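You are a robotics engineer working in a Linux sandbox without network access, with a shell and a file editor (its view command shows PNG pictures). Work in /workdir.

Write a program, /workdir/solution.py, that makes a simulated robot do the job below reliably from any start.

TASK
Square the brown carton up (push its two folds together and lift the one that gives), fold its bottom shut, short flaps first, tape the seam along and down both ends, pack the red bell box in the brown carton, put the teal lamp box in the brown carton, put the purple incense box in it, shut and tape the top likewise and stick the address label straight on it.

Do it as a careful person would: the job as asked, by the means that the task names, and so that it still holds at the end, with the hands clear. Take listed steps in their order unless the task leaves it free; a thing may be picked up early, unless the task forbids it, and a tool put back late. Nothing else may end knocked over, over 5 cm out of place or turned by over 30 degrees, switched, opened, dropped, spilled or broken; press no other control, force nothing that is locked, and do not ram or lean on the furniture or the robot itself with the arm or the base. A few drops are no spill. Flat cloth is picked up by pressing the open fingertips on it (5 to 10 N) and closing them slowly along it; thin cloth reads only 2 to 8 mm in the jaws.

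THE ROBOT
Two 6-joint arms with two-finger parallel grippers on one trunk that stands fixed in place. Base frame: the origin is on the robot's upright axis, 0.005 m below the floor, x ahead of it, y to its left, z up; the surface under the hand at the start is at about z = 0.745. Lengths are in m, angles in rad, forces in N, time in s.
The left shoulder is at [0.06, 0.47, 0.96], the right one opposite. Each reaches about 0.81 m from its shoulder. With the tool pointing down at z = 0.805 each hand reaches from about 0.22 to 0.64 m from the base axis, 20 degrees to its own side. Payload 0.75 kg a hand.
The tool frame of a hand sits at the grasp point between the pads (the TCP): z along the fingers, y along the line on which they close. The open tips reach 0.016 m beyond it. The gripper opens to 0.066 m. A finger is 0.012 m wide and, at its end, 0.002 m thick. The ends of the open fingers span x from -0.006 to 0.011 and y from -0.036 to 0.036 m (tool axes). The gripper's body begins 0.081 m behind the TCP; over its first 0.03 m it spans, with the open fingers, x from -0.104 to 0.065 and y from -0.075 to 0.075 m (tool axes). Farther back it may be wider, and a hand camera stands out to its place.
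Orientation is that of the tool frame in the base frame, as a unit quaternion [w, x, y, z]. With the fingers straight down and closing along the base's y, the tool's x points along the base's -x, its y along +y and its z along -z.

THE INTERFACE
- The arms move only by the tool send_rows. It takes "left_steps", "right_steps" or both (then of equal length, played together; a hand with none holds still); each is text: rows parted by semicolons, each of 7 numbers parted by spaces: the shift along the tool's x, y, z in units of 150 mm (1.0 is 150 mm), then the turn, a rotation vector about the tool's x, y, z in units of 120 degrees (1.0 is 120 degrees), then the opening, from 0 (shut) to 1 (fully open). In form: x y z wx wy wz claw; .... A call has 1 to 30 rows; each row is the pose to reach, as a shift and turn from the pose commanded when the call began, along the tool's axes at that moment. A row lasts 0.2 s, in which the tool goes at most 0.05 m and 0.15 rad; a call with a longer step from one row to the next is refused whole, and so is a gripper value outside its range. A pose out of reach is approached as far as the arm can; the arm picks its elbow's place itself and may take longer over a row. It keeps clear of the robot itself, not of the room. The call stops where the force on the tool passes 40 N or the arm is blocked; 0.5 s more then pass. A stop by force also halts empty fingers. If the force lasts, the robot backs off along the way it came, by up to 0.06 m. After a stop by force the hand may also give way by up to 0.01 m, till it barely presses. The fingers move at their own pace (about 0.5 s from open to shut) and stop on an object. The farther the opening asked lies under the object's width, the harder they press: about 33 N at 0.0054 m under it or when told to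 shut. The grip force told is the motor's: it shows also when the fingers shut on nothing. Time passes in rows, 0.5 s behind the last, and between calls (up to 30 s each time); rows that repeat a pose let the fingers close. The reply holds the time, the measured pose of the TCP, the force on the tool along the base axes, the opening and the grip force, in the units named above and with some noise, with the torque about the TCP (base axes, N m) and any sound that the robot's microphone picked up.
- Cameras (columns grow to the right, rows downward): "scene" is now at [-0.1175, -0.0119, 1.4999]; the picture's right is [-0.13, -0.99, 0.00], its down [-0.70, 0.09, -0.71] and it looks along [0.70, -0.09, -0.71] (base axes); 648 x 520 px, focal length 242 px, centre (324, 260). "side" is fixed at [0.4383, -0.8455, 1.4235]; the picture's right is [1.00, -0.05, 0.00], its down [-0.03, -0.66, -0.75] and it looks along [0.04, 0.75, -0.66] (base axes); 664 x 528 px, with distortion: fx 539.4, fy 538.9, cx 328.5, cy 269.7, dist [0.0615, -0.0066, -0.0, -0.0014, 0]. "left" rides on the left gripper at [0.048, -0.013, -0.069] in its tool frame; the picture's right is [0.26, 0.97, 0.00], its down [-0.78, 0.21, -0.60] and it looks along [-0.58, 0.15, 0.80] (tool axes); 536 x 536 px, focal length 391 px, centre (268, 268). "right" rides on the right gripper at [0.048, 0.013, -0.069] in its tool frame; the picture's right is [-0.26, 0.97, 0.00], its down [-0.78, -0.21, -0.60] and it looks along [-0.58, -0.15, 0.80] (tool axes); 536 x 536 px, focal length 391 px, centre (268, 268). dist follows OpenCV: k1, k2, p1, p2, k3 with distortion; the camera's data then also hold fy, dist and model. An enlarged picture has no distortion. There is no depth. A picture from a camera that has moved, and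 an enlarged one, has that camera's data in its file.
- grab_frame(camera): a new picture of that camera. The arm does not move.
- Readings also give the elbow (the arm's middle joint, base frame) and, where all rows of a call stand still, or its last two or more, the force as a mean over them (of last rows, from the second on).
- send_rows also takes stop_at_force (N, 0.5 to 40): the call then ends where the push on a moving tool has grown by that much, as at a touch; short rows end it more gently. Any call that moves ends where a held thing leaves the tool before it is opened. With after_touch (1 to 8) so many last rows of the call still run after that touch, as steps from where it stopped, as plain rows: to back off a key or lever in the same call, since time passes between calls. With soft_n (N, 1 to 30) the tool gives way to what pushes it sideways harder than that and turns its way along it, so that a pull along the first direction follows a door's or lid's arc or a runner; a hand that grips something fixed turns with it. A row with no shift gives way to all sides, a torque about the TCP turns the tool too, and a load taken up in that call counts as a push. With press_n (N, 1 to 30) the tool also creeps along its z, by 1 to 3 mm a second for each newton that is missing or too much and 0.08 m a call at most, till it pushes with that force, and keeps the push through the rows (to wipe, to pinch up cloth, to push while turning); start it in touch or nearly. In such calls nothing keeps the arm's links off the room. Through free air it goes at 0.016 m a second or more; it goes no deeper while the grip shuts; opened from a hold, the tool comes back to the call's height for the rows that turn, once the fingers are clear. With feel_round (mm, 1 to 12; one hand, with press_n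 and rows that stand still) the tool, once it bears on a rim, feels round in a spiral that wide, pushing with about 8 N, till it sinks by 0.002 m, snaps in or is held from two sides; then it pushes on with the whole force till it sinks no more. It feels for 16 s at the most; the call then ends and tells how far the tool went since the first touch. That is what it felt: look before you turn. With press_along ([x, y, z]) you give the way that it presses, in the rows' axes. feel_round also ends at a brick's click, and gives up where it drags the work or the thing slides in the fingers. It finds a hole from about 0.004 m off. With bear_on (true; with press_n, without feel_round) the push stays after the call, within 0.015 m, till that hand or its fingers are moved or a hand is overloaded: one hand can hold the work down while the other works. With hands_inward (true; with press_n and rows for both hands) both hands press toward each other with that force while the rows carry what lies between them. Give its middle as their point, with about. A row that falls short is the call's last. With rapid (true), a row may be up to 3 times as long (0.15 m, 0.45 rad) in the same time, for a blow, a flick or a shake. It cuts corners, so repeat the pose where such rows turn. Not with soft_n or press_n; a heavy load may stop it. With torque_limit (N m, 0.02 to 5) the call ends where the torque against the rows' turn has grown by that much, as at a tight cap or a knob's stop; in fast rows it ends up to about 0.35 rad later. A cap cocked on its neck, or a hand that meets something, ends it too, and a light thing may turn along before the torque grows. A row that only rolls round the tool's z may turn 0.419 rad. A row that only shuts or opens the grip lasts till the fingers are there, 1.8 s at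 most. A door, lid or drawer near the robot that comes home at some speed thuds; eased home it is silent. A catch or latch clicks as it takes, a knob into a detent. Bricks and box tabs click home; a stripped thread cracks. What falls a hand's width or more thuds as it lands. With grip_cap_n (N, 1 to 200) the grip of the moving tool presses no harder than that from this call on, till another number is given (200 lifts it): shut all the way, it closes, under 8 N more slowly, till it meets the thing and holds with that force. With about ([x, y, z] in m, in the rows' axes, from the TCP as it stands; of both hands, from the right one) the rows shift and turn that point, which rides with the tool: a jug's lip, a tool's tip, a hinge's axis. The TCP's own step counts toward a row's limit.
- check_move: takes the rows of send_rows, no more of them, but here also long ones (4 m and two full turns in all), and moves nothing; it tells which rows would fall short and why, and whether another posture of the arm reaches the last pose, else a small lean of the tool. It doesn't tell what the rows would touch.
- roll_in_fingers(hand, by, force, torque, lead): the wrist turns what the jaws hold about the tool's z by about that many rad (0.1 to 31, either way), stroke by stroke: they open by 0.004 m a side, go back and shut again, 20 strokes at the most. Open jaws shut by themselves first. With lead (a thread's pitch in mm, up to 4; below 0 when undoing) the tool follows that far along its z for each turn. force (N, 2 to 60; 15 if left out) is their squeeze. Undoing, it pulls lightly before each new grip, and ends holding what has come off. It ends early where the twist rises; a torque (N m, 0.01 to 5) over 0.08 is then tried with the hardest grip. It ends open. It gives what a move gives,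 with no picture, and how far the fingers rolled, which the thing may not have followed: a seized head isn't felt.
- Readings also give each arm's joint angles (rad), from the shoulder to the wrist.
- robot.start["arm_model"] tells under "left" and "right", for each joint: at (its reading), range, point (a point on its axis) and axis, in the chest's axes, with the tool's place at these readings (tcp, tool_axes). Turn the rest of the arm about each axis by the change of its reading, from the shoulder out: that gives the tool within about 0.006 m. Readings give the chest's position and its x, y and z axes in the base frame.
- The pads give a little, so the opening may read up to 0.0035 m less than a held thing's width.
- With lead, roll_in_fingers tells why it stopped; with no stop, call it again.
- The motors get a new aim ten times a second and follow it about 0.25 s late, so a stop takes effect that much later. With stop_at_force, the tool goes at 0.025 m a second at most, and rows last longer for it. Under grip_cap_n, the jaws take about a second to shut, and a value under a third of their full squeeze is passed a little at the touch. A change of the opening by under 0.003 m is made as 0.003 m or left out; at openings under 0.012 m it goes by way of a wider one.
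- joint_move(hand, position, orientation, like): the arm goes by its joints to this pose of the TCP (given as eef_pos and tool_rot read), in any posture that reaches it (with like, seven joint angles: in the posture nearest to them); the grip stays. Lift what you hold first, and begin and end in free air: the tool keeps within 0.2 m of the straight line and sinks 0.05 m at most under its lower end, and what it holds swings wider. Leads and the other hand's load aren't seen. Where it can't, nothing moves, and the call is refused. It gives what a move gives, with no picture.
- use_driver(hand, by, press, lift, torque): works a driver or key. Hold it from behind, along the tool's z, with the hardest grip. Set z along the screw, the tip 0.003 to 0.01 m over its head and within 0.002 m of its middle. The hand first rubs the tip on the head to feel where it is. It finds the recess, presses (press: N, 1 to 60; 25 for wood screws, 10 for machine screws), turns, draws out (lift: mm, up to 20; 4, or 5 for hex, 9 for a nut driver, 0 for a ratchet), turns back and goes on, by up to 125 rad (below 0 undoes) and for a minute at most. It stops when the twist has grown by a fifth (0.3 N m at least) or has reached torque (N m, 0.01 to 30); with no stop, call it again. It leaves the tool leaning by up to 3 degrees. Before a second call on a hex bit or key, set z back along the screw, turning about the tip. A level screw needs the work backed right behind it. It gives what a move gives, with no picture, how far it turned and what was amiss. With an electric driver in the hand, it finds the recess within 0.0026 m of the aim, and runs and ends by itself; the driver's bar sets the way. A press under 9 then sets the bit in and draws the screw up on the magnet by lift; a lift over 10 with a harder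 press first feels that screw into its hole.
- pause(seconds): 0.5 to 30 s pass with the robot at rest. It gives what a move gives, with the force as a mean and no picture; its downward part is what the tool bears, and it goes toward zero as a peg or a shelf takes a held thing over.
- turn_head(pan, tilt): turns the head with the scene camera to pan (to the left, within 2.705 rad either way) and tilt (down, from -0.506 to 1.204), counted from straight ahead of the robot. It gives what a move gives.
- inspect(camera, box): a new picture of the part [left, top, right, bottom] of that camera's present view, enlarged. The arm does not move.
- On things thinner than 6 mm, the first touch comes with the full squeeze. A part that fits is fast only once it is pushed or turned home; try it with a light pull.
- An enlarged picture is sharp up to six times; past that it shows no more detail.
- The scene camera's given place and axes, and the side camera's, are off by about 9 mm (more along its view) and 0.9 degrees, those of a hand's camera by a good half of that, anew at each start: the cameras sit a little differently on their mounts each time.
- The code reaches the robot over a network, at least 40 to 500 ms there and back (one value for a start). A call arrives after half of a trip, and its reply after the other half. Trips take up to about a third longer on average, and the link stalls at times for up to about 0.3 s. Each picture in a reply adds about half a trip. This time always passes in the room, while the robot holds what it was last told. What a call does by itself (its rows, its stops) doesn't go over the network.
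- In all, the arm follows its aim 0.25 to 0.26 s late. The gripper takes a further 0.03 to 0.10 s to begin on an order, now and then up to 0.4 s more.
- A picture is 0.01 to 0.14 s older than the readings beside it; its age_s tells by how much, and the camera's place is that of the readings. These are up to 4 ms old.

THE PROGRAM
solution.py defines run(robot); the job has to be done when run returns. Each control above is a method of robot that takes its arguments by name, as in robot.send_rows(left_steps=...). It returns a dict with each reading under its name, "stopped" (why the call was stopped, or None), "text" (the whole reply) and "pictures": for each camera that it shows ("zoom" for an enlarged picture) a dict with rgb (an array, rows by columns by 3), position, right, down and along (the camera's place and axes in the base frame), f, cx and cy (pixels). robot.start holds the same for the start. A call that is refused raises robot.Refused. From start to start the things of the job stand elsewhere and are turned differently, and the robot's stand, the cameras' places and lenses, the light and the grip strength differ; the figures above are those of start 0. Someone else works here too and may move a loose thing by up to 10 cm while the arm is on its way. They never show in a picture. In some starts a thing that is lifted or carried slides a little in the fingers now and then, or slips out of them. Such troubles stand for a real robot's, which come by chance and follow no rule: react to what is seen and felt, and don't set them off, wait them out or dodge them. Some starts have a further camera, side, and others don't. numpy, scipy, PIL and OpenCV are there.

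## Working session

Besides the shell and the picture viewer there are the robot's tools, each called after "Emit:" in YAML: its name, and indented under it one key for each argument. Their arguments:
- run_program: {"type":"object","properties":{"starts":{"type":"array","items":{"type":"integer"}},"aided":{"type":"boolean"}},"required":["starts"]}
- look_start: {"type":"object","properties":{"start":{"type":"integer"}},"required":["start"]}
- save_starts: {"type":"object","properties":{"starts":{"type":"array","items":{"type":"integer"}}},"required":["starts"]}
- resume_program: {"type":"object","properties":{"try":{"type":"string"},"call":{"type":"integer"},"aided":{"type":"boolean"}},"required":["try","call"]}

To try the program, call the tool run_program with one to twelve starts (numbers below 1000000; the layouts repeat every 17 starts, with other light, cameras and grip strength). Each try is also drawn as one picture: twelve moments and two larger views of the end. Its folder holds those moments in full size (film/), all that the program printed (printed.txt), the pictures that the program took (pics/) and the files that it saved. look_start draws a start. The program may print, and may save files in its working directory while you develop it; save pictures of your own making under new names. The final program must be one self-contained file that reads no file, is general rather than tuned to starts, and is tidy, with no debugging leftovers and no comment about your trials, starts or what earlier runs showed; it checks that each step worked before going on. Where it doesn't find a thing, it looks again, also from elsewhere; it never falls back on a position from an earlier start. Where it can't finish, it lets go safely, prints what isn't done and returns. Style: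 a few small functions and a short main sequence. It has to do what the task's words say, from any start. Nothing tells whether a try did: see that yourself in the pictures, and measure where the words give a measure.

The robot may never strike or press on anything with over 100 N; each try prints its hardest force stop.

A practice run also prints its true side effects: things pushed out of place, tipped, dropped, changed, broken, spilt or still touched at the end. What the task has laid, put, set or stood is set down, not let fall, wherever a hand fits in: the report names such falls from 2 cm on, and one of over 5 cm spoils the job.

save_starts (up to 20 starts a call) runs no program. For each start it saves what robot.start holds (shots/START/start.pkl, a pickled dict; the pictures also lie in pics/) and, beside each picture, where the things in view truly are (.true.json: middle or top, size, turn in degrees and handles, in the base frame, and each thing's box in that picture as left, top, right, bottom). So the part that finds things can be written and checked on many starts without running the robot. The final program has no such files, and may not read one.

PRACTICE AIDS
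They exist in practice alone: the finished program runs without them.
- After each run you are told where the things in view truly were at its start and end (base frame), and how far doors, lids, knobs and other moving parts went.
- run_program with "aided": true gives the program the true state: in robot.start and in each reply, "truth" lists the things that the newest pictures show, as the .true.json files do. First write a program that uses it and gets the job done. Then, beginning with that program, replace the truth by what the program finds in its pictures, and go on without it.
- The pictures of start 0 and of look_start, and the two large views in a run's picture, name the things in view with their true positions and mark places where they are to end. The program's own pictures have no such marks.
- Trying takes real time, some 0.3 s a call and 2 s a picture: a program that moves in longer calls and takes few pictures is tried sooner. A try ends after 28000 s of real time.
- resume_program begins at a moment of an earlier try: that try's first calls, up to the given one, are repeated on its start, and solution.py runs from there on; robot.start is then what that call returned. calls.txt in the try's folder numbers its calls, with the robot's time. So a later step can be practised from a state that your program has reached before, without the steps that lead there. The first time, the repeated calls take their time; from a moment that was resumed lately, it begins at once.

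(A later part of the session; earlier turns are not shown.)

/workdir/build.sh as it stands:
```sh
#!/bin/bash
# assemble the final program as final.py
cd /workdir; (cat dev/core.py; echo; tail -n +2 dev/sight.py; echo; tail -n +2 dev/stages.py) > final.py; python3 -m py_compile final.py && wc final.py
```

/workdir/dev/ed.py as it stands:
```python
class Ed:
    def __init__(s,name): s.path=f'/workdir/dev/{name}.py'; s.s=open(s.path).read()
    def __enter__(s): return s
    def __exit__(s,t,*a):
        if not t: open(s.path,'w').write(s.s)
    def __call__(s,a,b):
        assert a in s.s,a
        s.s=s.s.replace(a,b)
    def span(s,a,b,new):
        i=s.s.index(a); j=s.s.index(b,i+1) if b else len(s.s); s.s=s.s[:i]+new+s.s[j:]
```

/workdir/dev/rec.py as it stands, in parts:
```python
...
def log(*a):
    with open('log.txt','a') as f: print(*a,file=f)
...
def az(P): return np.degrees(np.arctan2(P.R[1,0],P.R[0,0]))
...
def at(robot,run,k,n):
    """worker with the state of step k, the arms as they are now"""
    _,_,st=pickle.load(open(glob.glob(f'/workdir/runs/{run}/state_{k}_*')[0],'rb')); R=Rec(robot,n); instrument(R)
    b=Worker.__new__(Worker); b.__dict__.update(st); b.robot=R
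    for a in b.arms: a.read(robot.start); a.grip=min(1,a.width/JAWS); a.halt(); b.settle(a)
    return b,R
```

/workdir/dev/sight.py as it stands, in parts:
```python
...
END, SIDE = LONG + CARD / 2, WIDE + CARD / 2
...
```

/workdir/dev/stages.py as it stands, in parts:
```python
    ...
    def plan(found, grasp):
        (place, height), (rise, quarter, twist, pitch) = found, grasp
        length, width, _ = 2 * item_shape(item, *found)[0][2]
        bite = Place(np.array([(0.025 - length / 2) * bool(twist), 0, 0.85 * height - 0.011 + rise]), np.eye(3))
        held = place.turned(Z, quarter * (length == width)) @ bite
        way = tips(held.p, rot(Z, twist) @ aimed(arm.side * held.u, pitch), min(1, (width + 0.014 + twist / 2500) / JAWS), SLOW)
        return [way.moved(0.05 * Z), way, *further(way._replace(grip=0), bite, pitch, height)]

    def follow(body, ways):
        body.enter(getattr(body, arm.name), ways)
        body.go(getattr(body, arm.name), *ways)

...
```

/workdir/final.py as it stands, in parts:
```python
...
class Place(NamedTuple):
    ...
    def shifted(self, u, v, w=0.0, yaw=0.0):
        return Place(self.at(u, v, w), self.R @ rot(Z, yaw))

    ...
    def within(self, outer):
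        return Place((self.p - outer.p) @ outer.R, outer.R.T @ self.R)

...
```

```bash
cd /workdir && cat > /tmp/w/e3.py <<'EOF'
import sys; sys.path.insert(0,'/workdir/dev')
from ed import Ed
with Ed('stages') as e:
    e("follow(double, plan(found, grasp)), grasps)","follow(double, plan(found, grasp)), grasps, 0.0035)")
    e('''        grasps = list(itertools.product((0, 0.007), (0, 90), (0, 15, 28, 38), (60, 68, 50, 42, 35)))
''','''        quarters = (0, 90) if item.size[0] == item.size[1] else (0,)
        grasps = list(itertools.product((0, 0.007), quarters, (0, 15, 28, 38), (60, 68, 50, 42, 35)))
''')
EOF
python3 /tmp/w/e3.py; cat > solution.py <<'EOF'
import sys; sys.path.insert(0,'/workdir/dev')
from rec import *
def run(robot):
    b,R=at(robot,'103_start57',9,476)
    b.left.grip=1; b.right.grip=.4
    for f in (hold_shut,take_gun,lay_tape,return_gun,stick_label):
        log('==',f.__name__); f(b); log('off',b.top.shifted(-END,0).within(b.spot.shifted(-END,0)).p, az(b.top.within(b.spot)))
EOF
```

```text
(no output)
```

Emit:
resume_program:
  try: "103_start57"
  call: 476
  aided: true

```text
start 57: the program ran to its end; ended at 1829 s after 106 calls; force stops 0; side effects: none; picture: runs/105_start57/film.png
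truly, at the start (base frame, m): red bell box middle [0.556, 0.175, 0.792], turned -97.0 degrees; brown carton inside top [0.392, -0.101, 0.831], turned -94.0 degrees; teal lamp box middle [0.545, 0.075, 0.785], turned -97.0 degrees; purple incense box middle [0.635, 0.115, 0.773], turned -97.0 degrees; address label middle [0.411, 0.141, 0.83], turned -97.0 degrees; brown carton left bottom flap middle [0.349, -0.063, 0.752], turned to 0.0 degrees (shut 90.0, open 0.0); brown carton front bottom flap middle [0.343, -0.098, 0.745], turned to 0.0 degrees (shut 90.0, open 0.0); brown carton back bottom flap middle [0.331, -0.267, 0.754], turned to 0.0 degrees (shut 90.0, open 0.0); brown carton left wall middle [0.439, -0.069, 0.752], turned to 2.0 degrees (shut 90.0, open 0.0); brown carton back wall middle [0.425, -0.274, 0.754], turned to 178.0 degrees (shut 90.0, open 0.0); label feeder middle [0.437, 0.138, 0.792], turned -97.0 degrees; brown carton left top flap middle [0.528, -0.076, 0.752], turned to 0.0 degrees (shut 90.0, open 0.0); brown carton front top flap middle [0.53, -0.111, 0.745], turned to 0.0 degrees (shut 90.0, open 0.0)
truly, at the end (base frame, m): brown carton middle [0.485, -0.09, 0.795], turned -65.0 degrees; red bell box middle [0.438, -0.052, 0.787], turned -64.0 degrees; brown carton inside top [0.406, -0.126, 0.751], turned -65.0 degrees; teal lamp box middle [0.463, -0.11, 0.776], turned -155.0 degrees; purple incense box middle [0.366, -0.115, 0.768], turned -66.0 degrees; address label middle [0.363, -0.139, 0.848], turned -155.0 degrees; brown carton right top flap middle [0.439, -0.2, 0.841], turned to 91.1 degrees (shut 90.0, open 0.0); brown carton right wall middle [0.458, -0.239, 0.795], turned to 88.4 degrees (shut 90.0, open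 0.0); brown carton back top flap middle [0.369, -0.149, 0.846], turned to 90.2 degrees (shut 90.0, open 0.0); red tape gun middle [0.504, -0.523, 0.784], turned 4.0 degrees; brown carton front top flap middle [0.446, -0.108, 0.846], turned to 90.2 degrees (shut 90.0, open 0.0); tape gun board middle [0.537, -0.525, 0.749], turned -92.0 degrees; brown carton back wall middle [0.329, -0.167, 0.795], turned to 91.6 degrees (shut 90.0, open 0.0); label feeder middle [0.437, 0.138, 0.792], turned -97.0 degrees
truly, parts that move: brown carton left bottom flap turns from 90 (shut) to 0 (open) degrees: 0 at the start, 0 to 104.8 on the way, 89.7 at the end; brown carton front bottom flap turns from 90 (shut) to 0 (open) degrees: 0 at the start, -1.1 to 90.3 on the way, 90 at the end; brown carton back bottom flap turns from 90 (shut) to 0 (open) degrees: 0 at the start, -0.3 to 90.3 on the way, 90 at the end; brown carton left wall turns from 90 (shut) to 0 (open) degrees: 2 at the start, 2 to 135 on the way, 88.4 at the end; brown carton back wall turns from 90 (shut) to 0 (open) degrees: 178 at the start, 45 to 178 on the way, 91.6 at the end; brown carton left top flap turns from 90 (shut) to 0 (open) degrees: 0 at the start, -0.2 to 100.5 on the way, 89.9 at the end; brown carton front top flap turns from 90 (shut) to 0 (open) degrees: 0 at the start, -0.5 to 90.3 on the way, 90.2 at the end; brown carton back top flap turns from 90 (shut) to 0 (open) degrees: 0 at the start, -0.7 to 90.3 on the way, 90.2 at the end
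```

```bash
cd /workdir && cut -c1-170 runs/105_start57/log.txt
```

```text
== hold_shut
[479] standing carton [0.79] moved[-3 21] -9 40.2 47.1 err[ 0 -1  0] -0 90 bbf=90 btf=40 fbf=90 ftf=47 lbf=90 ltf=88 lw=88 rtf=91
[484] standing carton [0.86] moved[1 2] -1 40.9 47.0 err[0 0 0] 0 90 btf=40 fbf=90 ftf=47 lbf=90 ltf=88 lw=88 rtf=91
[490] standing carton [0.77] moved[-1 -1] 0 91.6 err[0 0 0] -1 90 bbf=90 btf=90 fbf=90 ftf=90 lbf=90 ltf=90 lw=88 rtf=91
off [-0.0001  0.0026  0.    ] -1.0157055409202984
== take_gun
   chose <lambda> 6 room 19 cpu 0
[495] tape gun [0.89] moved[  6 -11] 6 err[0 0] -0 
   chose <lambda> 0 room 20 cpu 0
[498] tape gun [0.89] moved[0 0] 0 err[0 0] -0 
off [-0.0001  0.0026  0.    ] -1.0157055409202984
== lay_tape
[517] tape gun in the hand [0.6, 0.63] moved[4 4] 0 err[0 0 0] 1 
[518] standing carton [0.77] moved[0 0] 0 91.2 err[0 0 0] -0 90 bbf=90 btf=90 fbf=90 ftf=90 lbf=90 ltf=90 lw=88 rtf=91
   chose tape_right_half 0 room 10 cpu 0
[520] rips 1 fk 138,3,-36 -64 true 139,2,-37 -63 dh 1,1,2 F9,-8,-11
[521] rips 1 fk 133,-1,-9 -70 true 135,-6,-15 -68 dh 0,1,2 F10,-4,-18
[525] rips 7 fk -3,-1,14 -10 true -3,-3,14 -10 dh 1,1,0 F-4,-7,7
[530] rips 5 fk -109,0,14 -10 true -109,-1,14 -10 dh 1,1,0 F-3,-9,7
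   chose tape_left_end [0, -0.07, 35, 38] room 13 cpu 0
[537] rips 0 fk -136,-1,-7 66 true -137,-3,-9 65 dh 1,3,1 F-2,-11,1
[538] rips 0 fk -135,-1,-9 66 true -136,-1,-12 65 dh 1,3,1 F0,12,-8
[539] rips 1 fk -133,-2,-10 66 true -136,-2,-15 64 dh 2,3,1 F0,20,-12
[540] rips 2 fk -133,0,-31 67 true -137,1,-37 65 dh 1,3,2 F-4,-10,3
[541] rips 0 fk -142,0,-29 67 true -146,0,-35 65 dh 1,3,1 F-1,-15,2
[545] tear_off:501:  heard: snap
off [-0.0014  0.0018  0.    ] -0.8149885031979465
== return_gun
   chose lower_gun 6 room 19 cpu 0
[556] tape gun [0.9] moved[ 6 -9] 6 err[0 0] 0 
[557] standing carton [0.65] moved[ 0 -2] -1 91.6 err[0 0 0] -0 90 bbf=90 btf=90 ftf=90 rtf=91
off [-0.0016  0.0015  0.    ] -1.5423633636296932
== stick_label
[558] address label [1.0] moved[0 0] 0 err[0 1] 0 
off [-0.0016  0.0015  0.    ] -1.5423633636296932
```

```bash
cd /workdir && ./build.sh && cp final.py solution.py && cp final.py final_v1.py
```

```text
 1561  9338 75744 final.py
```

Emit:
run_program:
  starts: [63,64,65,66,67,68,69,70,71,72,73,74]
  aided: false

```text
start 63: the program ran to its end; ended at 1638 s after 536 calls; force stops 0; side effects: none; picture: runs/106_start63/film.png
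truly, at the start (base frame, m): brown carton middle [0.385, -0.217, 0.736], turned -91.0 degrees; red bell box middle [0.514, 0.124, 0.783], turned -99.0 degrees; brown carton inside top [0.341, -0.217, 0.822], turned -91.0 degrees; teal lamp box middle [0.497, 0.025, 0.776], turned -99.0 degrees; purple incense box middle [0.589, 0.061, 0.764], turned -99.0 degrees; address label middle [0.367, 0.098, 0.821], turned -99.0 degrees; label feeder middle [0.393, 0.093, 0.783], turned -99.0 degrees; order board middle [0.461, 0.082, 0.74], turned -99.0 degrees; brown carton left bottom flap middle [0.296, -0.181, 0.742], turned to 0.0 degrees (shut 90.0, open 0.0); brown carton front bottom flap middle [0.292, -0.216, 0.736], turned to 0.0 degrees (shut 90.0, open 0.0); brown carton left wall middle [0.386, -0.182, 0.742], turned to 2.0 degrees (shut 90.0, open 0.0); brown carton back bottom flap middle [0.29, -0.386, 0.745], turned to 0.0 degrees (shut 90.0, open 0.0); brown carton back wall middle [0.383, -0.387, 0.745], turned to 178.0 degrees (shut 90.0, open 0.0); brown carton left top flap middle [0.476, -0.183, 0.742], turned to 0.0 degrees (shut 90.0, open 0.0); brown carton front top flap middle [0.479, -0.218, 0.736], turned to 0.0 degrees (shut 90.0, open 0.0); brown carton back top flap middle [0.477, -0.388, 0.745], turned to 0.0 degrees (shut 90.0, open 0.0)
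truly, at the end (base frame, m): brown carton middle [0.451, -0.139, 0.786], turned -65.0 degrees; red bell box middle [0.405, -0.104, 0.778], turned -66.0 degrees; brown carton inside top [0.372, -0.175, 0.742], turned -65.0 degrees; purple incense box middle [0.329, -0.165, 0.759], turned -67.0 degrees; address label middle [0.329, -0.189, 0.839], turned -155.0 degrees; brown carton right top flap middle [0.405, -0.25, 0.833], turned to 90.2 degrees (shut 90.0, open 0.0); brown carton right wall middle [0.424, -0.289, 0.786], turned to 87.9 degrees (shut 90.0, open 0.0); brown carton back top flap middle [0.335, -0.199, 0.837], turned to 90.2 degrees (shut 90.0, open 0.0); brown carton front top flap middle [0.411, -0.157, 0.837], turned to 90.2 degrees (shut 90.0, open 0.0); brown carton back wall middle [0.296, -0.217, 0.786], turned to 92.1 degrees (shut 90.0, open 0.0); brown carton left top flap middle [0.341, -0.106, 0.833], turned to 90.0 degrees (shut 90.0, open 0.0)
truly, parts that move: brown carton left bottom flap turns from 90 (shut) to 0 (open) degrees: 0 at the start, -2.8 to 104.6 on the way, 89.7 at the end; brown carton front bottom flap turns from 90 (shut) to 0 (open) degrees: 0 at the start, -0.5 to 90.3 on the way, 90 at the end; brown carton left wall turns from 90 (shut) to 0 (open) degrees: 2 at the start, 2 to 135 on the way, 87.9 at the end; brown carton back bottom flap turns from 90 (shut) to 0 (open) degrees: 0 at the start, -2.7 to 90.3 on the way, 90 at the end; brown carton back wall turns from 90 (shut) to 0 (open) degrees: 178 at the start, 45 to 178 on the way, 92.1 at the end; brown carton left top flap turns from 90 (shut) to 0 (open) degrees: 0 at the start, 0 to 100.5 on the way, 90 at the end; brown carton front top flap turns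 from 90 (shut) to 0 (open) degrees: 0 at the start, -0.8 to 90.3 on the way, 90.2 at the end; brown carton back top flap turns from 90 (shut) to 0 (open) degrees: 0 at the start, -0.9 to 90.3 on the way, 90.2 at the end
The carton is packed, taped and labelled.

start 64: the program ran to its end; ended at 1710 s after 536 calls; force stops 0; side effects: none; picture: runs/106_start64/film.png
truly, at the start (base frame, m): brown carton middle [0.416, -0.18, 0.744], turned -91.0 degrees; red bell box middle [0.457, 0.137, 0.792], turned -89.0 degrees; brown carton inside top [0.371, -0.179, 0.831], turned -91.0 degrees; teal lamp box middle [0.459, 0.037, 0.784], turned -89.0 degrees; purple incense box middle [0.543, 0.088, 0.772], turned -89.0 degrees; address label middle [0.318, 0.085, 0.83], turned -89.0 degrees; label feeder middle [0.344, 0.085, 0.792], turned -89.0 degrees; order board middle [0.413, 0.086, 0.748], turned -89.0 degrees; brown carton back wall middle [0.412, -0.35, 0.754], turned to 178.0 degrees (shut 90.0, open 0.0); brown carton back bottom flap middle [0.318, -0.347, 0.754], turned to 0.0 degrees (shut 90.0, open 0.0); brown carton back top flap middle [0.505, -0.352, 0.754], turned to 0.0 degrees (shut 90.0, open 0.0); brown carton right bottom flap middle [0.321, -0.382, 0.747], turned to -0.0 degrees (shut 90.0, open 0.0); brown carton front bottom flap middle [0.322, -0.177, 0.744], turned to 0.0 degrees (shut 90.0, open 0.0); brown carton left wall middle [0.417, -0.145, 0.751], turned to 2.0 degrees (shut 90.0, open 0.0); brown carton left bottom flap middle [0.327, -0.142, 0.751], turned to 0.0 degrees (shut 90.0, open 0.0); brown carton front top flap middle [0.51, -0.182, 0.744], turned to 0.0 degrees (shut 90.0, open 0.0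)
truly, at the end (base frame, m): brown carton middle [0.435, -0.174, 0.795], turned -69.0 degrees; red bell box middle [0.391, -0.134, 0.787], turned -70.0 degrees; brown carton inside top [0.354, -0.205, 0.75], turned -69.0 degrees; teal lamp box middle [0.411, -0.192, 0.776], turned -68.0 degrees; purple incense box middle [0.312, -0.191, 0.767], turned -69.0 degrees; address label middle [0.315, -0.214, 0.848], turned -156.0 degrees; brown carton right top flap middle [0.382, -0.281, 0.84], turned to 91.8 degrees (shut 90.0, open 0.0); brown carton right wall middle [0.398, -0.321, 0.795], turned to 88.2 degrees (shut 90.0, open 0.0); brown carton front top flap middle [0.395, -0.189, 0.845], turned to 90.2 degrees (shut 90.0, open 0.0); brown carton back top flap middle [0.315, -0.225, 0.845], turned to 90.2 degrees (shut 90.0, open 0.0); brown carton left top flap middle [0.328, -0.133, 0.842], turned to 89.9 degrees (shut 90.0, open 0.0); brown carton right bottom flap middle [0.382, -0.281, 0.748], turned to 89.7 degrees (shut 90.0, open 0.0); red tape gun middle [0.385, -0.611, 0.783], turned 9.0 degrees; brown carton back wall middle [0.275, -0.241, 0.795], turned to 91.8 degrees (shut 90.0, open 0.0); lantern parts board middle [0.853, -0.288, 1.363], turned -89.0 degrees
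truly, parts that move: brown carton back wall turns from 90 (shut) to 0 (open) degrees: 178 at the start, 45 to 178 on the way, 91.8 at the end; brown carton back bottom flap turns from 90 (shut) to 0 (open) degrees: 0 at the start, -2.1 to 90.3 on the way, 90 at the end; brown carton back top flap turns from 90 (shut) to 0 (open) degrees: 0 at the start, -0.6 to 90.3 on the way, 90.2 at the end; brown carton right bottom flap turns from 90 (shut) to 0 (open) degrees: -0 at the start, -0 to 150.3 on the way, 89.7 at the end; brown carton front bottom flap turns from 90 (shut) to 0 (open) degrees: 0 at the start, -0.4 to 90.3 on the way, 90 at the end; brown carton left wall turns from 90 (shut) to 0 (open) degrees: 2 at the start, 2 to 135 on the way, 88.2 at the end; brown carton left bottom flap turns from 90 (shut) to 0 (open) degrees: 0 at the start, -0.4 to 107.7 on the way, 89.7 at the end; brown carton front top flap turns from 90 (shut) to 0 (open) degrees: 0 at the start, -1.2 to 90.3 on the way, 90.2 at the end
The carton is packed, taped and labelled.

start 65: the program ran to its end; ended at 1581 s after 535 calls; force stops 1, the hardest at 40 N; side effects: none; picture: runs/106_start65/film.png
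truly, at the start (base frame, m): brown carton middle [0.45, -0.121, 0.742], turned -102.0 degrees; red bell box middle [0.581, 0.173, 0.79], turned -102.0 degrees; brown carton inside top [0.407, -0.111, 0.829], turned -102.0 degrees; teal lamp box middle [0.559, 0.075, 0.782], turned -102.0 degrees; purple incense box middle [0.653, 0.106, 0.77], turned -102.0 degrees; address label middle [0.433, 0.154, 0.828], turned -102.0 degrees; brown carton front bottom flap middle [0.359, -0.101, 0.742], turned to 0.0 degrees (shut 90.0, open 0.0); brown carton left bottom flap middle [0.37, -0.068, 0.749], turned to 0.0 degrees (shut 90.0, open 0.0); brown carton back bottom flap middle [0.323, -0.267, 0.752], turned to 0.0 degrees (shut 90.0, open 0.0); brown carton left wall middle [0.458, -0.087, 0.749], turned to 2.0 degrees (shut 90.0, open 0.0); brown carton back wall middle [0.414, -0.287, 0.752], turned to 178.0 degrees (shut 90.0, open 0.0); brown carton front top flap middle [0.542, -0.141, 0.742], turned to 0.0 degrees (shut 90.0, open 0.0); brown carton left top flap middle [0.546, -0.106, 0.749], turned to 0.0 degrees (shut 90.0, open 0.0); label feeder middle [0.459, 0.148, 0.79], turned -102.0 degrees; brown carton back top flap middle [0.506, -0.307, 0.752], turned to 0.0 degrees (shut 90.0, open 0.0); order board middle [0.526, 0.134, 0.746], turned -102.0 degrees
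truly, at the end (base frame, m): brown carton middle [0.533, -0.227, 0.793], turned -70.0 degrees; red bell box middle [0.49, -0.19, 0.785], turned -70.0 degrees; brown carton inside top [0.451, -0.257, 0.748], turned -70.0 degrees; teal lamp box middle [0.507, -0.246, 0.774], turned -69.0 degrees; purple incense box middle [0.725, 0.115, 0.758], turned -93.0 degrees; address label middle [0.433, 0.154, 0.828], turned -102.0 degrees; brown carton right top flap middle [0.495, -0.375, 0.883], turned to -0.7 degrees (shut 90.0, open 0.0); brown carton back top flap middle [0.372, -0.293, 0.887], turned to 0.0 degrees (shut 90.0, open 0.0); brown carton front top flap middle [0.533, -0.227, 0.887], turned to -0.6 degrees (shut 90.0, open 0.0); brown carton right wall middle [0.495, -0.374, 0.793], turned to 87.8 degrees (shut 90.0, open 0.0); brown carton left top flap middle [0.41, -0.146, 0.883], turned to 0.5 degrees (shut 90.0, open 0.0); brown carton back wall middle [0.372, -0.293, 0.793], turned to 92.2 degrees (shut 90.0, open 0.0); red tape gun middle [0.354, -0.525, 0.781], turned 1.0 degrees; brown carton right bottom flap middle [0.478, -0.335, 0.746], turned to 89.9 degrees (shut 90.0, open 0.0); brown carton back bottom flap middle [0.413, -0.278, 0.742], turned to 90.2 degrees (shut 90.0, open 0.0); label feeder middle [0.459, 0.148, 0.79], turned -102.0 degrees
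truly, parts that move: brown carton front bottom flap turns from 90 (shut) to 0 (open) degrees: 0 at the start, -1 to 90.3 on the way, 90.2 at the end; brown carton left bottom flap turns from 90 (shut) to 0 (open) degrees: 0 at the start, -0.3 to 107.1 on the way, 89.9 at the end; brown carton back bottom flap turns from 90 (shut) to 0 (open) degrees: 0 at the start, -11.2 to 90.3 on the way, 90.2 at the end; brown carton left wall turns from 90 (shut) to 0 (open) degrees: 2 at the start, 2 to 135 on the way, 87.8 at the end; brown carton back wall turns from 90 (shut) to 0 (open) degrees: 178 at the start, 45 to 178 on the way, 92.2 at the end; brown carton front top flap turns from 90 (shut) to 0 (open) degrees: 0 at the start, -0.9 to 8.5 on the way, -0.6 at the end; brown carton left top flap turns from 90 (shut) to 0 (open) degrees: 0 at the start, 0 to 0.5 on the way, 0.5 at the end; brown carton back top flap turns from 90 (shut) to 0 (open) degrees: 0 at the start, -0.5 to 1.6 on the way, 0 at the end
Stopped: the purple incense box is not in the hand. Not done: pack the three boxes, shut and tape its top, stick the label on.

start 66: the program ran to its end; ended at 1638 s after 531 calls; force stops 0; side effects: none; picture: runs/106_start66/film.png
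truly, at the start (base frame, m): brown carton middle [0.471, -0.164, 0.748], turned -88.0 degrees; red bell box middle [0.524, 0.153, 0.796], turned -88.0 degrees; brown carton inside top [0.426, -0.166, 0.835], turned -88.0 degrees; teal lamp box middle [0.528, 0.053, 0.788], turned -88.0 degrees; purple incense box middle [0.611, 0.106, 0.776], turned -88.0 degrees; address label middle [0.386, 0.098, 0.834], turned -88.0 degrees; brown carton left bottom flap middle [0.38, -0.132, 0.755], turned to 0.0 degrees (shut 90.0, open 0.0); brown carton front bottom flap middle [0.377, -0.168, 0.748], turned to 0.0 degrees (shut 90.0, open 0.0); label feeder middle [0.412, 0.099, 0.796], turned -88.0 degrees; brown carton left wall middle [0.47, -0.129, 0.755], turned to 2.0 degrees (shut 90.0, open 0.0); brown carton back bottom flap middle [0.384, -0.337, 0.758], turned to 0.0 degrees (shut 90.0, open 0.0); brown carton left top flap middle [0.559, -0.126, 0.755], turned to 0.0 degrees (shut 90.0, open 0.0); brown carton back wall middle [0.477, -0.334, 0.758], turned to 178.0 degrees (shut 90.0, open 0.0); brown carton front top flap middle [0.565, -0.161, 0.748], turned to 0.0 degrees (shut 90.0, open 0.0); order board middle [0.481, 0.102, 0.752], turned -88.0 degrees; brown carton right bottom flap middle [0.389, -0.372, 0.751], turned to -0.0 degrees (shut 90.0, open 0.0)
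truly, at the end (base frame, m): brown carton middle [0.486, -0.162, 0.799], turned -69.0 degrees; red bell box middle [0.442, -0.124, 0.791], turned -67.0 degrees; brown carton inside top [0.405, -0.192, 0.754], turned -69.0 degrees; teal lamp box middle [0.462, -0.18, 0.78], turned -69.0 degrees; purple incense box middle [0.365, -0.177, 0.771], turned -69.0 degrees; address label middle [0.363, -0.201, 0.851], turned -157.0 degrees; brown carton right top flap middle [0.433, -0.269, 0.844], turned to 92.1 degrees (shut 90.0, open 0.0); brown carton right wall middle [0.449, -0.309, 0.799], turned to 88.3 degrees (shut 90.0, open 0.0); brown carton back top flap middle [0.366, -0.212, 0.849], turned to 90.2 degrees (shut 90.0, open 0.0); brown carton front top flap middle [0.446, -0.177, 0.849], turned to 90.2 degrees (shut 90.0, open 0.0); brown carton back wall middle [0.325, -0.228, 0.799], turned to 91.7 degrees (shut 90.0, open 0.0); brown carton left top flap middle [0.379, -0.121, 0.846], turned to 89.9 degrees (shut 90.0, open 0.0); red tape gun middle [0.484, -0.594, 0.787], turned 3.0 degrees; brown carton right bottom flap middle [0.433, -0.269, 0.752], turned to 89.7 degrees (shut 90.0, open 0.0)
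truly, parts that move: brown carton left bottom flap turns from 90 (shut) to 0 (open) degrees: 0 at the start, 0 to 109.7 on the way, 89.7 at the end; brown carton front bottom flap turns from 90 (shut) to 0 (open) degrees: 0 at the start, -1.2 to 90.3 on the way, 90 at the end; brown carton left wall turns from 90 (shut) to 0 (open) degrees: 2 at the start, 2 to 135 on the way, 88.3 at the end; brown carton back bottom flap turns from 90 (shut) to 0 (open) degrees: 0 at the start, -2.6 to 90.3 on the way, 90 at the end; brown carton left top flap turns from 90 (shut) to 0 (open) degrees: 0 at the start, 0 to 100.5 on the way, 89.9 at the end; brown carton back wall turns from 90 (shut) to 0 (open) degrees: 178 at the start, 45 to 178 on the way, 91.7 at the end; brown carton front top flap turns from 90 (shut) to 0 (open) degrees: 0 at the start, -0.9 to 90.3 on the way, 90.2 at the end; brown carton right bottom flap turns from 90 (shut) to 0 (open) degrees: -0 at the start, -0 to 152.3 on the way, 89.7 at the end
The carton is packed, taped and labelled.

start 67: the program ran to its end; ended at 78 s after 34 calls; force stops 0; side effects: none; picture: runs/106_start67/film.png
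truly, at the start (base frame, m): brown carton middle [0.333, -0.19, 0.735], turned -94.0 degrees; red bell box middle [0.463, 0.121, 0.782], turned -95.0 degrees; brown carton inside top [0.289, -0.187, 0.821], turned -94.0 degrees; teal lamp box middle [0.456, 0.022, 0.775], turned -95.0 degrees; purple incense box middle [0.544, 0.065, 0.763], turned -95.0 degrees; address label middle [0.32, 0.083, 0.82], turned -95.0 degrees; label feeder middle [0.346, 0.081, 0.782], turned -95.0 degrees; brown carton left top flap middle [0.426, -0.162, 0.742], turned to 0.0 degrees (shut 90.0, open 0.0); brown carton front top flap middle [0.427, -0.197, 0.735], turned to 0.0 degrees (shut 90.0, open 0.0); brown carton left wall middle [0.336, -0.155, 0.742], turned to 2.0 degrees (shut 90.0, open 0.0); brown carton back top flap middle [0.415, -0.367, 0.745], turned to 0.0 degrees (shut 90.0, open 0.0); brown carton back wall middle [0.321, -0.36, 0.745], turned to 178.0 degrees (shut 90.0, open 0.0); order board middle [0.415, 0.075, 0.739], turned -95.0 degrees; brown carton left bottom flap middle [0.246, -0.149, 0.742], turned to 0.0 degrees (shut 90.0, open 0.0); brown carton front bottom flap middle [0.24, -0.184, 0.735], turned to 0.0 degrees (shut 90.0, open 0.0); brown carton right top flap middle [0.408, -0.401, 0.738], turned to -0.0 degrees (shut 90.0, open 0.0)
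truly, at the end (base frame, m): brown carton middle [0.333, -0.19, 0.735], turned -94.0 degrees; red bell box middle [0.463, 0.121, 0.782], turned -95.0 degrees; brown carton inside top [0.289, -0.187, 0.821], turned -94.0 degrees; teal lamp box middle [0.456, 0.022, 0.775], turned -95.0 degrees; purple incense box middle [0.544, 0.065, 0.763], turned -95.0 degrees; address label middle [0.32, 0.083, 0.82], turned -95.0 degrees; lantern parts board middle [0.818, -0.338, 1.354], turned -95.0 degrees; brown carton back top flap middle [0.415, -0.367, 0.745], turned to 0.0 degrees (shut 90.0, open 0.0); brown carton right top flap middle [0.408, -0.401, 0.738], turned to -0.0 degrees (shut 90.0, open 0.0); brown carton back wall middle [0.321, -0.36, 0.745], turned to 178.0 degrees (shut 90.0, open 0.0); brown carton right wall middle [0.319, -0.395, 0.738], turned to 2.0 degrees (shut 90.0, open 0.0)
truly, parts that move: brown carton left top flap turns from 90 (shut) to 0 (open) degrees: 0 at the start, 0 to 0 on the way, 0 at the end; brown carton front top flap turns from 90 (shut) to 0 (open) degrees: 0 at the start, 0 to 0 on the way, 0 at the end; brown carton left wall turns from 90 (shut) to 0 (open) degrees: 2 at the start, 2 to 2 on the way, 2 at the end; brown carton back top flap turns from 90 (shut) to 0 (open) degrees: 0 at the start, 0 to 0 on the way, 0 at the end; brown carton back wall turns from 90 (shut) to 0 (open) degrees: 178 at the start, 178 to 178 on the way, 178 at the end; brown carton left bottom flap turns from 90 (shut) to 0 (open) degrees: 0 at the start, 0 to 0 on the way, 0 at the end; brown carton front bottom flap turns from 90 (shut) to 0 (open) degrees: 0 at the start, 0 to 0 on the way, 0 at the end; brown carton right top flap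 turns from 90 (shut) to 0 (open) degrees: -0 at the start, -0 to -0 on the way, -0 at the end
Stopped: the flat carton is not to be seen. Not done: find the things, open the carton, square it up, shut and tape its bottom, turn it over, pack the three boxes, shut and tape its top, stick the label on.

start 68: the program ran to its end; ended at 1629 s after 512 calls; force stops 0; side effects: none; picture: runs/106_start68/film.png
truly, at the start (base frame, m): brown carton middle [0.411, -0.132, 0.737], turned -82.0 degrees; red bell box middle [0.431, 0.189, 0.784], turned -82.0 degrees; brown carton inside top [0.367, -0.138, 0.823], turned -82.0 degrees; teal lamp box middle [0.445, 0.09, 0.777], turned -82.0 degrees; purple incense box middle [0.522, 0.151, 0.765], turned -82.0 degrees; address label middle [0.3, 0.12, 0.822], turned -82.0 degrees; label feeder middle [0.325, 0.124, 0.784], turned -82.0 degrees; order board middle [0.394, 0.133, 0.741], turned -82.0 degrees; brown carton left bottom flap middle [0.317, -0.11, 0.744], turned to 0.0 degrees (shut 90.0, open 0.0); brown carton front bottom flap middle [0.318, -0.145, 0.737], turned to 0.0 degrees (shut 90.0, open 0.0); brown carton left wall middle [0.406, -0.097, 0.744], turned to 2.0 degrees (shut 90.0, open 0.0); brown carton back bottom flap middle [0.342, -0.313, 0.746], turned to 0.0 degrees (shut 90.0, open 0.0); brown carton left top flap middle [0.495, -0.085, 0.744], turned to 0.0 degrees (shut 90.0, open 0.0); brown carton back wall middle [0.435, -0.3, 0.746], turned to 178.0 degrees (shut 90.0, open 0.0); brown carton right bottom flap middle [0.351, -0.348, 0.74], turned to -0.0 degrees (shut 90.0, open 0.0); brown carton front top flap middle [0.504, -0.119, 0.737], turned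 to 0.0 degrees (shut 90.0, open 0.0)
truly, at the end (base frame, m): brown carton middle [0.448, -0.127, 0.787], turned -66.0 degrees; red bell box middle [0.402, -0.089, 0.779], turned -66.0 degrees; brown carton inside top [0.369, -0.162, 0.743], turned -66.0 degrees; teal lamp box middle [0.424, -0.144, 0.768], turned -67.0 degrees; purple incense box middle [0.327, -0.148, 0.76], turned -66.0 degrees; address label middle [0.328, -0.172, 0.84], turned -156.0 degrees; brown carton right top flap middle [0.401, -0.237, 0.832], turned to 92.2 degrees (shut 90.0, open 0.0); brown carton right wall middle [0.42, -0.276, 0.787], turned to 88.1 degrees (shut 90.0, open 0.0); brown carton back top flap middle [0.331, -0.184, 0.838], turned to 90.2 degrees (shut 90.0, open 0.0); brown carton front top flap middle [0.409, -0.144, 0.838], turned to 90.2 degrees (shut 90.0, open 0.0); red tape gun middle [0.461, -0.559, 0.776], turned 7.0 degrees; tape gun board middle [0.49, -0.55, 0.741], turned -82.0 degrees; brown carton right bottom flap middle [0.401, -0.237, 0.74], turned to 89.7 degrees (shut 90.0, open 0.0)
truly, parts that move: brown carton left bottom flap turns from 90 (shut) to 0 (open) degrees: 0 at the start, 0 to 108.5 on the way, 89.7 at the end; brown carton front bottom flap turns from 90 (shut) to 0 (open) degrees: 0 at the start, -0.3 to 90.3 on the way, 90 at the end; brown carton left wall turns from 90 (shut) to 0 (open) degrees: 2 at the start, 2 to 135 on the way, 88.1 at the end; brown carton back bottom flap turns from 90 (shut) to 0 (open) degrees: 0 at the start, -1.1 to 90.3 on the way, 90 at the end; brown carton left top flap turns from 90 (shut) to 0 (open) degrees: 0 at the start, 0 to 100.5 on the way, 89.9 at the end; brown carton back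 wall turns from 90 (shut) to 0 (open) degrees: 178 at the start, 45 to 178 on the way, 91.9 at the end; brown carton right bottom flap turns from 90 (shut) to 0 (open) degrees: -0 at the start, -0 to 151.7 on the way, 89.7 at the end; brown carton front top flap turns from 90 (shut) to 0 (open) degrees: 0 at the start, -0.9 to 90.3 on the way, 90.2 at the end
The carton is packed, taped and labelled.

start 69: the program ran to its end; ended at 1637 s after 527 calls; force stops 0; side effects: none; picture: runs/106_start69/film.png
truly, at the start (base frame, m): red bell box middle [0.514, 0.131, 0.798], turned -94.0 degrees; brown carton inside top [0.364, -0.195, 0.837], turned -95.0 degrees; teal lamp box middle [0.507, 0.031, 0.791], turned -94.0 degrees; purple incense box middle [0.596, 0.075, 0.779], turned -94.0 degrees; address label middle [0.371, 0.091, 0.836], turned -94.0 degrees; label feeder middle [0.397, 0.089, 0.798], turned -94.0 degrees; order board middle [0.466, 0.084, 0.755], turned -94.0 degrees; brown carton left bottom flap middle [0.322, -0.156, 0.757], turned to 0.0 degrees (shut 90.0, open 0.0); brown carton front bottom flap middle [0.315, -0.191, 0.75], turned to 0.0 degrees (shut 90.0, open 0.0); brown carton back bottom flap middle [0.301, -0.361, 0.76], turned to 0.0 degrees (shut 90.0, open 0.0); brown carton left wall middle [0.411, -0.164, 0.757], turned to 2.0 degrees (shut 90.0, open 0.0); brown carton back wall middle [0.395, -0.368, 0.76], turned to 178.0 degrees (shut 90.0, open 0.0); brown carton right bottom flap middle [0.303, -0.396, 0.753], turned to -0.0 degrees (shut 90.0, open 0.0); brown carton right wall middle [0.392, -0.403, 0.753], turned to 2.0 degrees (shut 90.0, open 0.0); brown carton left top flap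 middle [0.501, -0.171, 0.757], turned to 0.0 degrees (shut 90.0, open 0.0); brown carton front top flap middle [0.502, -0.206, 0.75], turned to 0.0 degrees (shut 90.0, open 0.0)
truly, at the end (base frame, m): brown carton middle [0.461, -0.172, 0.801], turned -70.0 degrees; red bell box middle [0.418, -0.134, 0.793], turned -69.0 degrees; brown carton inside top [0.38, -0.202, 0.756], turned -70.0 degrees; teal lamp box middle [0.438, -0.189, 0.782], turned -70.0 degrees; purple incense box middle [0.338, -0.186, 0.774], turned -71.0 degrees; address label middle [0.338, -0.21, 0.854], turned -159.0 degrees; brown carton right top flap middle [0.407, -0.278, 0.848], turned to 90.2 degrees (shut 90.0, open 0.0); brown carton right wall middle [0.423, -0.318, 0.801], turned to 88.3 degrees (shut 90.0, open 0.0); brown carton back top flap middle [0.34, -0.222, 0.852], turned to 90.2 degrees (shut 90.0, open 0.0); brown carton front top flap middle [0.42, -0.187, 0.852], turned to 90.2 degrees (shut 90.0, open 0.0); brown carton left top flap middle [0.354, -0.13, 0.848], turned to 89.9 degrees (shut 90.0, open 0.0); brown carton back wall middle [0.3, -0.237, 0.801], turned to 91.7 degrees (shut 90.0, open 0.0); brown carton right bottom flap middle [0.407, -0.278, 0.754], turned to 89.7 degrees (shut 90.0, open 0.0); red tape gun middle [0.401, -0.613, 0.79], turned 4.0 degrees
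truly, parts that move: brown carton left bottom flap turns from 90 (shut) to 0 (open) degrees: 0 at the start, 0 to 107.5 on the way, 89.7 at the end; brown carton front bottom flap turns from 90 (shut) to 0 (open) degrees: 0 at the start, -1.5 to 90.3 on the way, 90 at the end; brown carton back bottom flap turns from 90 (shut) to 0 (open) degrees: 0 at the start, -3.2 to 90.3 on the way, 90 at the end; brown carton left wall turns from 90 (shut) to 0 (open) degrees: 2 at the start, 2 to 135 on the way, 88.3 at the end; brown carton back wall turns from 90 (shut) to 0 (open) degrees: 178 at the start, 45 to 178 on the way, 91.7 at the end; brown carton right bottom flap turns from 90 (shut) to 0 (open) degrees: -0 at the start, -0 to 150.2 on the way, 89.7 at the end; brown carton right wall turns from 90 (shut) to 0 (open) degrees: 2 at the start, 2 to 135 on the way, 88.3 at the end; brown carton left top flap turns from 90 (shut) to 0 (open) degrees: 0 at the start, 0 to 100.5 on the way, 89.9 at the end
The carton is packed, taped and labelled.

start 70: the program ran to its end; ended at 1694 s after 526 calls; force stops 1, the hardest at 40 N; side effects: none; picture: runs/106_start70/film.png
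truly, at the start (base frame, m): brown carton middle [0.491, -0.129, 0.742], turned -85.0 degrees; red bell box middle [0.504, 0.203, 0.79], turned -81.0 degrees; brown carton inside top [0.447, -0.132, 0.829], turned -85.0 degrees; teal lamp box middle [0.521, 0.104, 0.782], turned -81.0 degrees; purple incense box middle [0.596, 0.167, 0.77], turned -81.0 degrees; address label middle [0.374, 0.131, 0.828], turned -81.0 degrees; brown carton left bottom flap middle [0.398, -0.101, 0.749], turned to 0.0 degrees (shut 90.0, open 0.0); brown carton front bottom flap middle [0.397, -0.136, 0.742], turned to 0.0 degrees (shut 90.0, open 0.0); brown carton back bottom flap middle [0.411, -0.306, 0.752], turned to 0.0 degrees (shut 90.0, open 0.0); brown carton left wall middle [0.488, -0.094, 0.749], turned to 2.0 degrees (shut 90.0, open 0.0); label feeder middle [0.4, 0.135, 0.79], turned -81.0 degrees; brown carton right bottom flap middle [0.418, -0.34, 0.745], turned to -0.0 degrees (shut 90.0, open 0.0)
truly, at the end (base frame, m): brown carton middle [0.517, -0.124, 0.793], turned -71.0 degrees; red bell box middle [0.474, -0.087, 0.785], turned -72.0 degrees; brown carton inside top [0.435, -0.153, 0.748], turned -71.0 degrees; teal lamp box middle [0.493, -0.144, 0.774], turned -68.0 degrees; purple incense box middle [0.393, -0.141, 0.765], turned -69.0 degrees; address label middle [0.391, -0.158, 0.845], turned -159.0 degrees; brown carton right top flap middle [0.461, -0.231, 0.839], turned to 91.3 degrees (shut 90.0, open 0.0); brown carton right wall middle [0.477, -0.271, 0.793], turned to 87.9 degrees (shut 90.0, open 0.0); brown carton back top flap middle [0.396, -0.173, 0.843], turned to 90.2 degrees (shut 90.0, open 0.0); brown carton front top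 flap middle [0.476, -0.138, 0.843], turned to 90.2 degrees (shut 90.0, open 0.0); red tape gun middle [0.557, -0.544, 0.781], turned 9.0 degrees; brown carton back wall middle [0.355, -0.188, 0.793], turned to 92.1 degrees (shut 90.0, open 0.0); brown carton right bottom flap middle [0.461, -0.231, 0.746], turned to 89.7 degrees (shut 90.0, open 0.0); brown carton left top flap middle [0.411, -0.081, 0.84], turned to 89.9 degrees (shut 90.0, open 0.0)
truly, parts that move: brown carton left bottom flap turns from 90 (shut) to 0 (open) degrees: 0 at the start, 0 to 105.4 on the way, 89.7 at the end; brown carton front bottom flap turns from 90 (shut) to 0 (open) degrees: 0 at the start, -0.1 to 90.3 on the way, 90 at the end; brown carton back bottom flap turns from 90 (shut) to 0 (open) degrees: 0 at the start, -14.1 to 90.3 on the way, 90 at the end; brown carton left wall turns from 90 (shut) to 0 (open) degrees: 2 at the start, 2 to 135 on the way, 87.9 at the end; brown carton right bottom flap turns from 90 (shut) to 0 (open) degrees: -0 at the start, -0 to 149.1 on the way, 89.7 at the end; brown carton back wall turns from 90 (shut) to 0 (open) degrees: 178 at the start, 45 to 178 on the way, 92.1 at the end; brown carton right wall turns from 90 (shut) to 0 (open) degrees: 2 at the start, 2 to 135 on the way, 87.9 at the end; brown carton right top flap turns from 90 (shut) to 0 (open) degrees: -0 at the start, -0.8 to 150 on the way, 91.3 at the end
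The carton is packed, taped and labelled.

start 71: the program ran to its end; ended at 1596 s after 513 calls; force stops 0; side effects: none; picture: runs/106_start71/film.png
truly, at the start (base frame, m): brown carton middle [0.44, -0.085, 0.737], turned -83.0 degrees; red bell box middle [0.528, 0.228, 0.784], turned -94.0 degrees; brown carton inside top [0.395, -0.09, 0.823], turned -83.0 degrees; teal lamp box middle [0.521, 0.128, 0.777], turned -94.0 degrees; purple incense box middle [0.609, 0.172, 0.765], turned -94.0 degrees; address label middle [0.384, 0.188, 0.822], turned -94.0 degrees; label feeder middle [0.41, 0.186, 0.784], turned -94.0 degrees; brown carton left bottom flap middle [0.346, -0.061, 0.744], turned to 0.0 degrees (shut 90.0, open 0.0); brown carton front bottom flap middle [0.346, -0.096, 0.737], turned to 0.0 degrees (shut 90.0, open 0.0); order board middle [0.479, 0.181, 0.741], turned -94.0 degrees; brown carton left wall middle [0.435, -0.05, 0.744], turned to 2.0 degrees (shut 90.0, open 0.0); brown carton back bottom flap middle [0.368, -0.265, 0.747], turned to 0.0 degrees (shut 90.0, open 0.0); brown carton right bottom flap middle [0.376, -0.299, 0.74], turned to -0.0 degrees (shut 90.0, open 0.0); brown carton back wall middle [0.461, -0.253, 0.747], turned to 178.0 degrees (shut 90.0, open 0.0); brown carton left top flap middle [0.524, -0.038, 0.744], turned to 0.0 degrees (shut 90.0, open 0.0); brown carton front top flap middle [0.533, -0.073, 0.737], turned to 0.0 degrees (shut 90.0, open 0.0)
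truly, at the end (base frame, m): brown carton middle [0.499, -0.068, 0.787], turned -65.0 degrees; red bell box middle [0.452, -0.032, 0.78], turned -64.0 degrees; brown carton inside top [0.42, -0.104, 0.743], turned -65.0 degrees; teal lamp box middle [0.474, -0.086, 0.768], turned -66.0 degrees; purple incense box middle [0.377, -0.091, 0.76], turned -65.0 degrees; address label middle [0.376, -0.114, 0.84], turned -155.0 degrees; brown carton right top flap middle [0.453, -0.179, 0.833], turned to 91.9 degrees (shut 90.0, open 0.0); red tape gun middle [0.44, -0.507, 0.776], turned 4.0 degrees; brown carton right wall middle [0.472, -0.218, 0.787], turned to 87.9 degrees (shut 90.0, open 0.0); brown carton back top flap middle [0.383, -0.128, 0.838], turned to 90.2 degrees (shut 90.0, open 0.0); label feeder middle [0.41, 0.186, 0.784], turned -94.0 degrees; tape gun board middle [0.468, -0.501, 0.741], turned -86.0 degrees; brown carton front top flap middle [0.459, -0.086, 0.838], turned to 90.2 degrees (shut 90.0, open 0.0)
truly, parts that move: brown carton left bottom flap turns from 90 (shut) to 0 (open) degrees: 0 at the start, -0.5 to 107.3 on the way, 89.7 at the end; brown carton front bottom flap turns from 90 (shut) to 0 (open) degrees: 0 at the start, -1 to 90.3 on the way, 90 at the end; brown carton left wall turns from 90 (shut) to 0 (open) degrees: 2 at the start, 2 to 135 on the way, 87.9 at the end; brown carton back bottom flap turns from 90 (shut) to 0 (open) degrees: 0 at the start, -1.1 to 90.3 on the way, 90 at the end; brown carton right bottom flap turns from 90 (shut) to 0 (open) degrees: -0 at the start, -0 to 151.2 on the way, 89.7 at the end; brown carton back wall turns from 90 (shut) to 0 (open) degrees: 178 at the start, 45 to 178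 on the way, 92.1 at the end; brown carton left top flap turns from 90 (shut) to 0 (open) degrees: 0 at the start, 0 to 100.5 on the way, 90 at the end; brown carton front top flap turns from 90 (shut) to 0 (open) degrees: 0 at the start, -1.3 to 90.3 on the way, 90.2 at the end
The carton is packed, taped and labelled.

start 72: the program ran to its end; ended at 2215 s after 711 calls; force stops 0; side effects: none; picture: runs/106_start72/film.png
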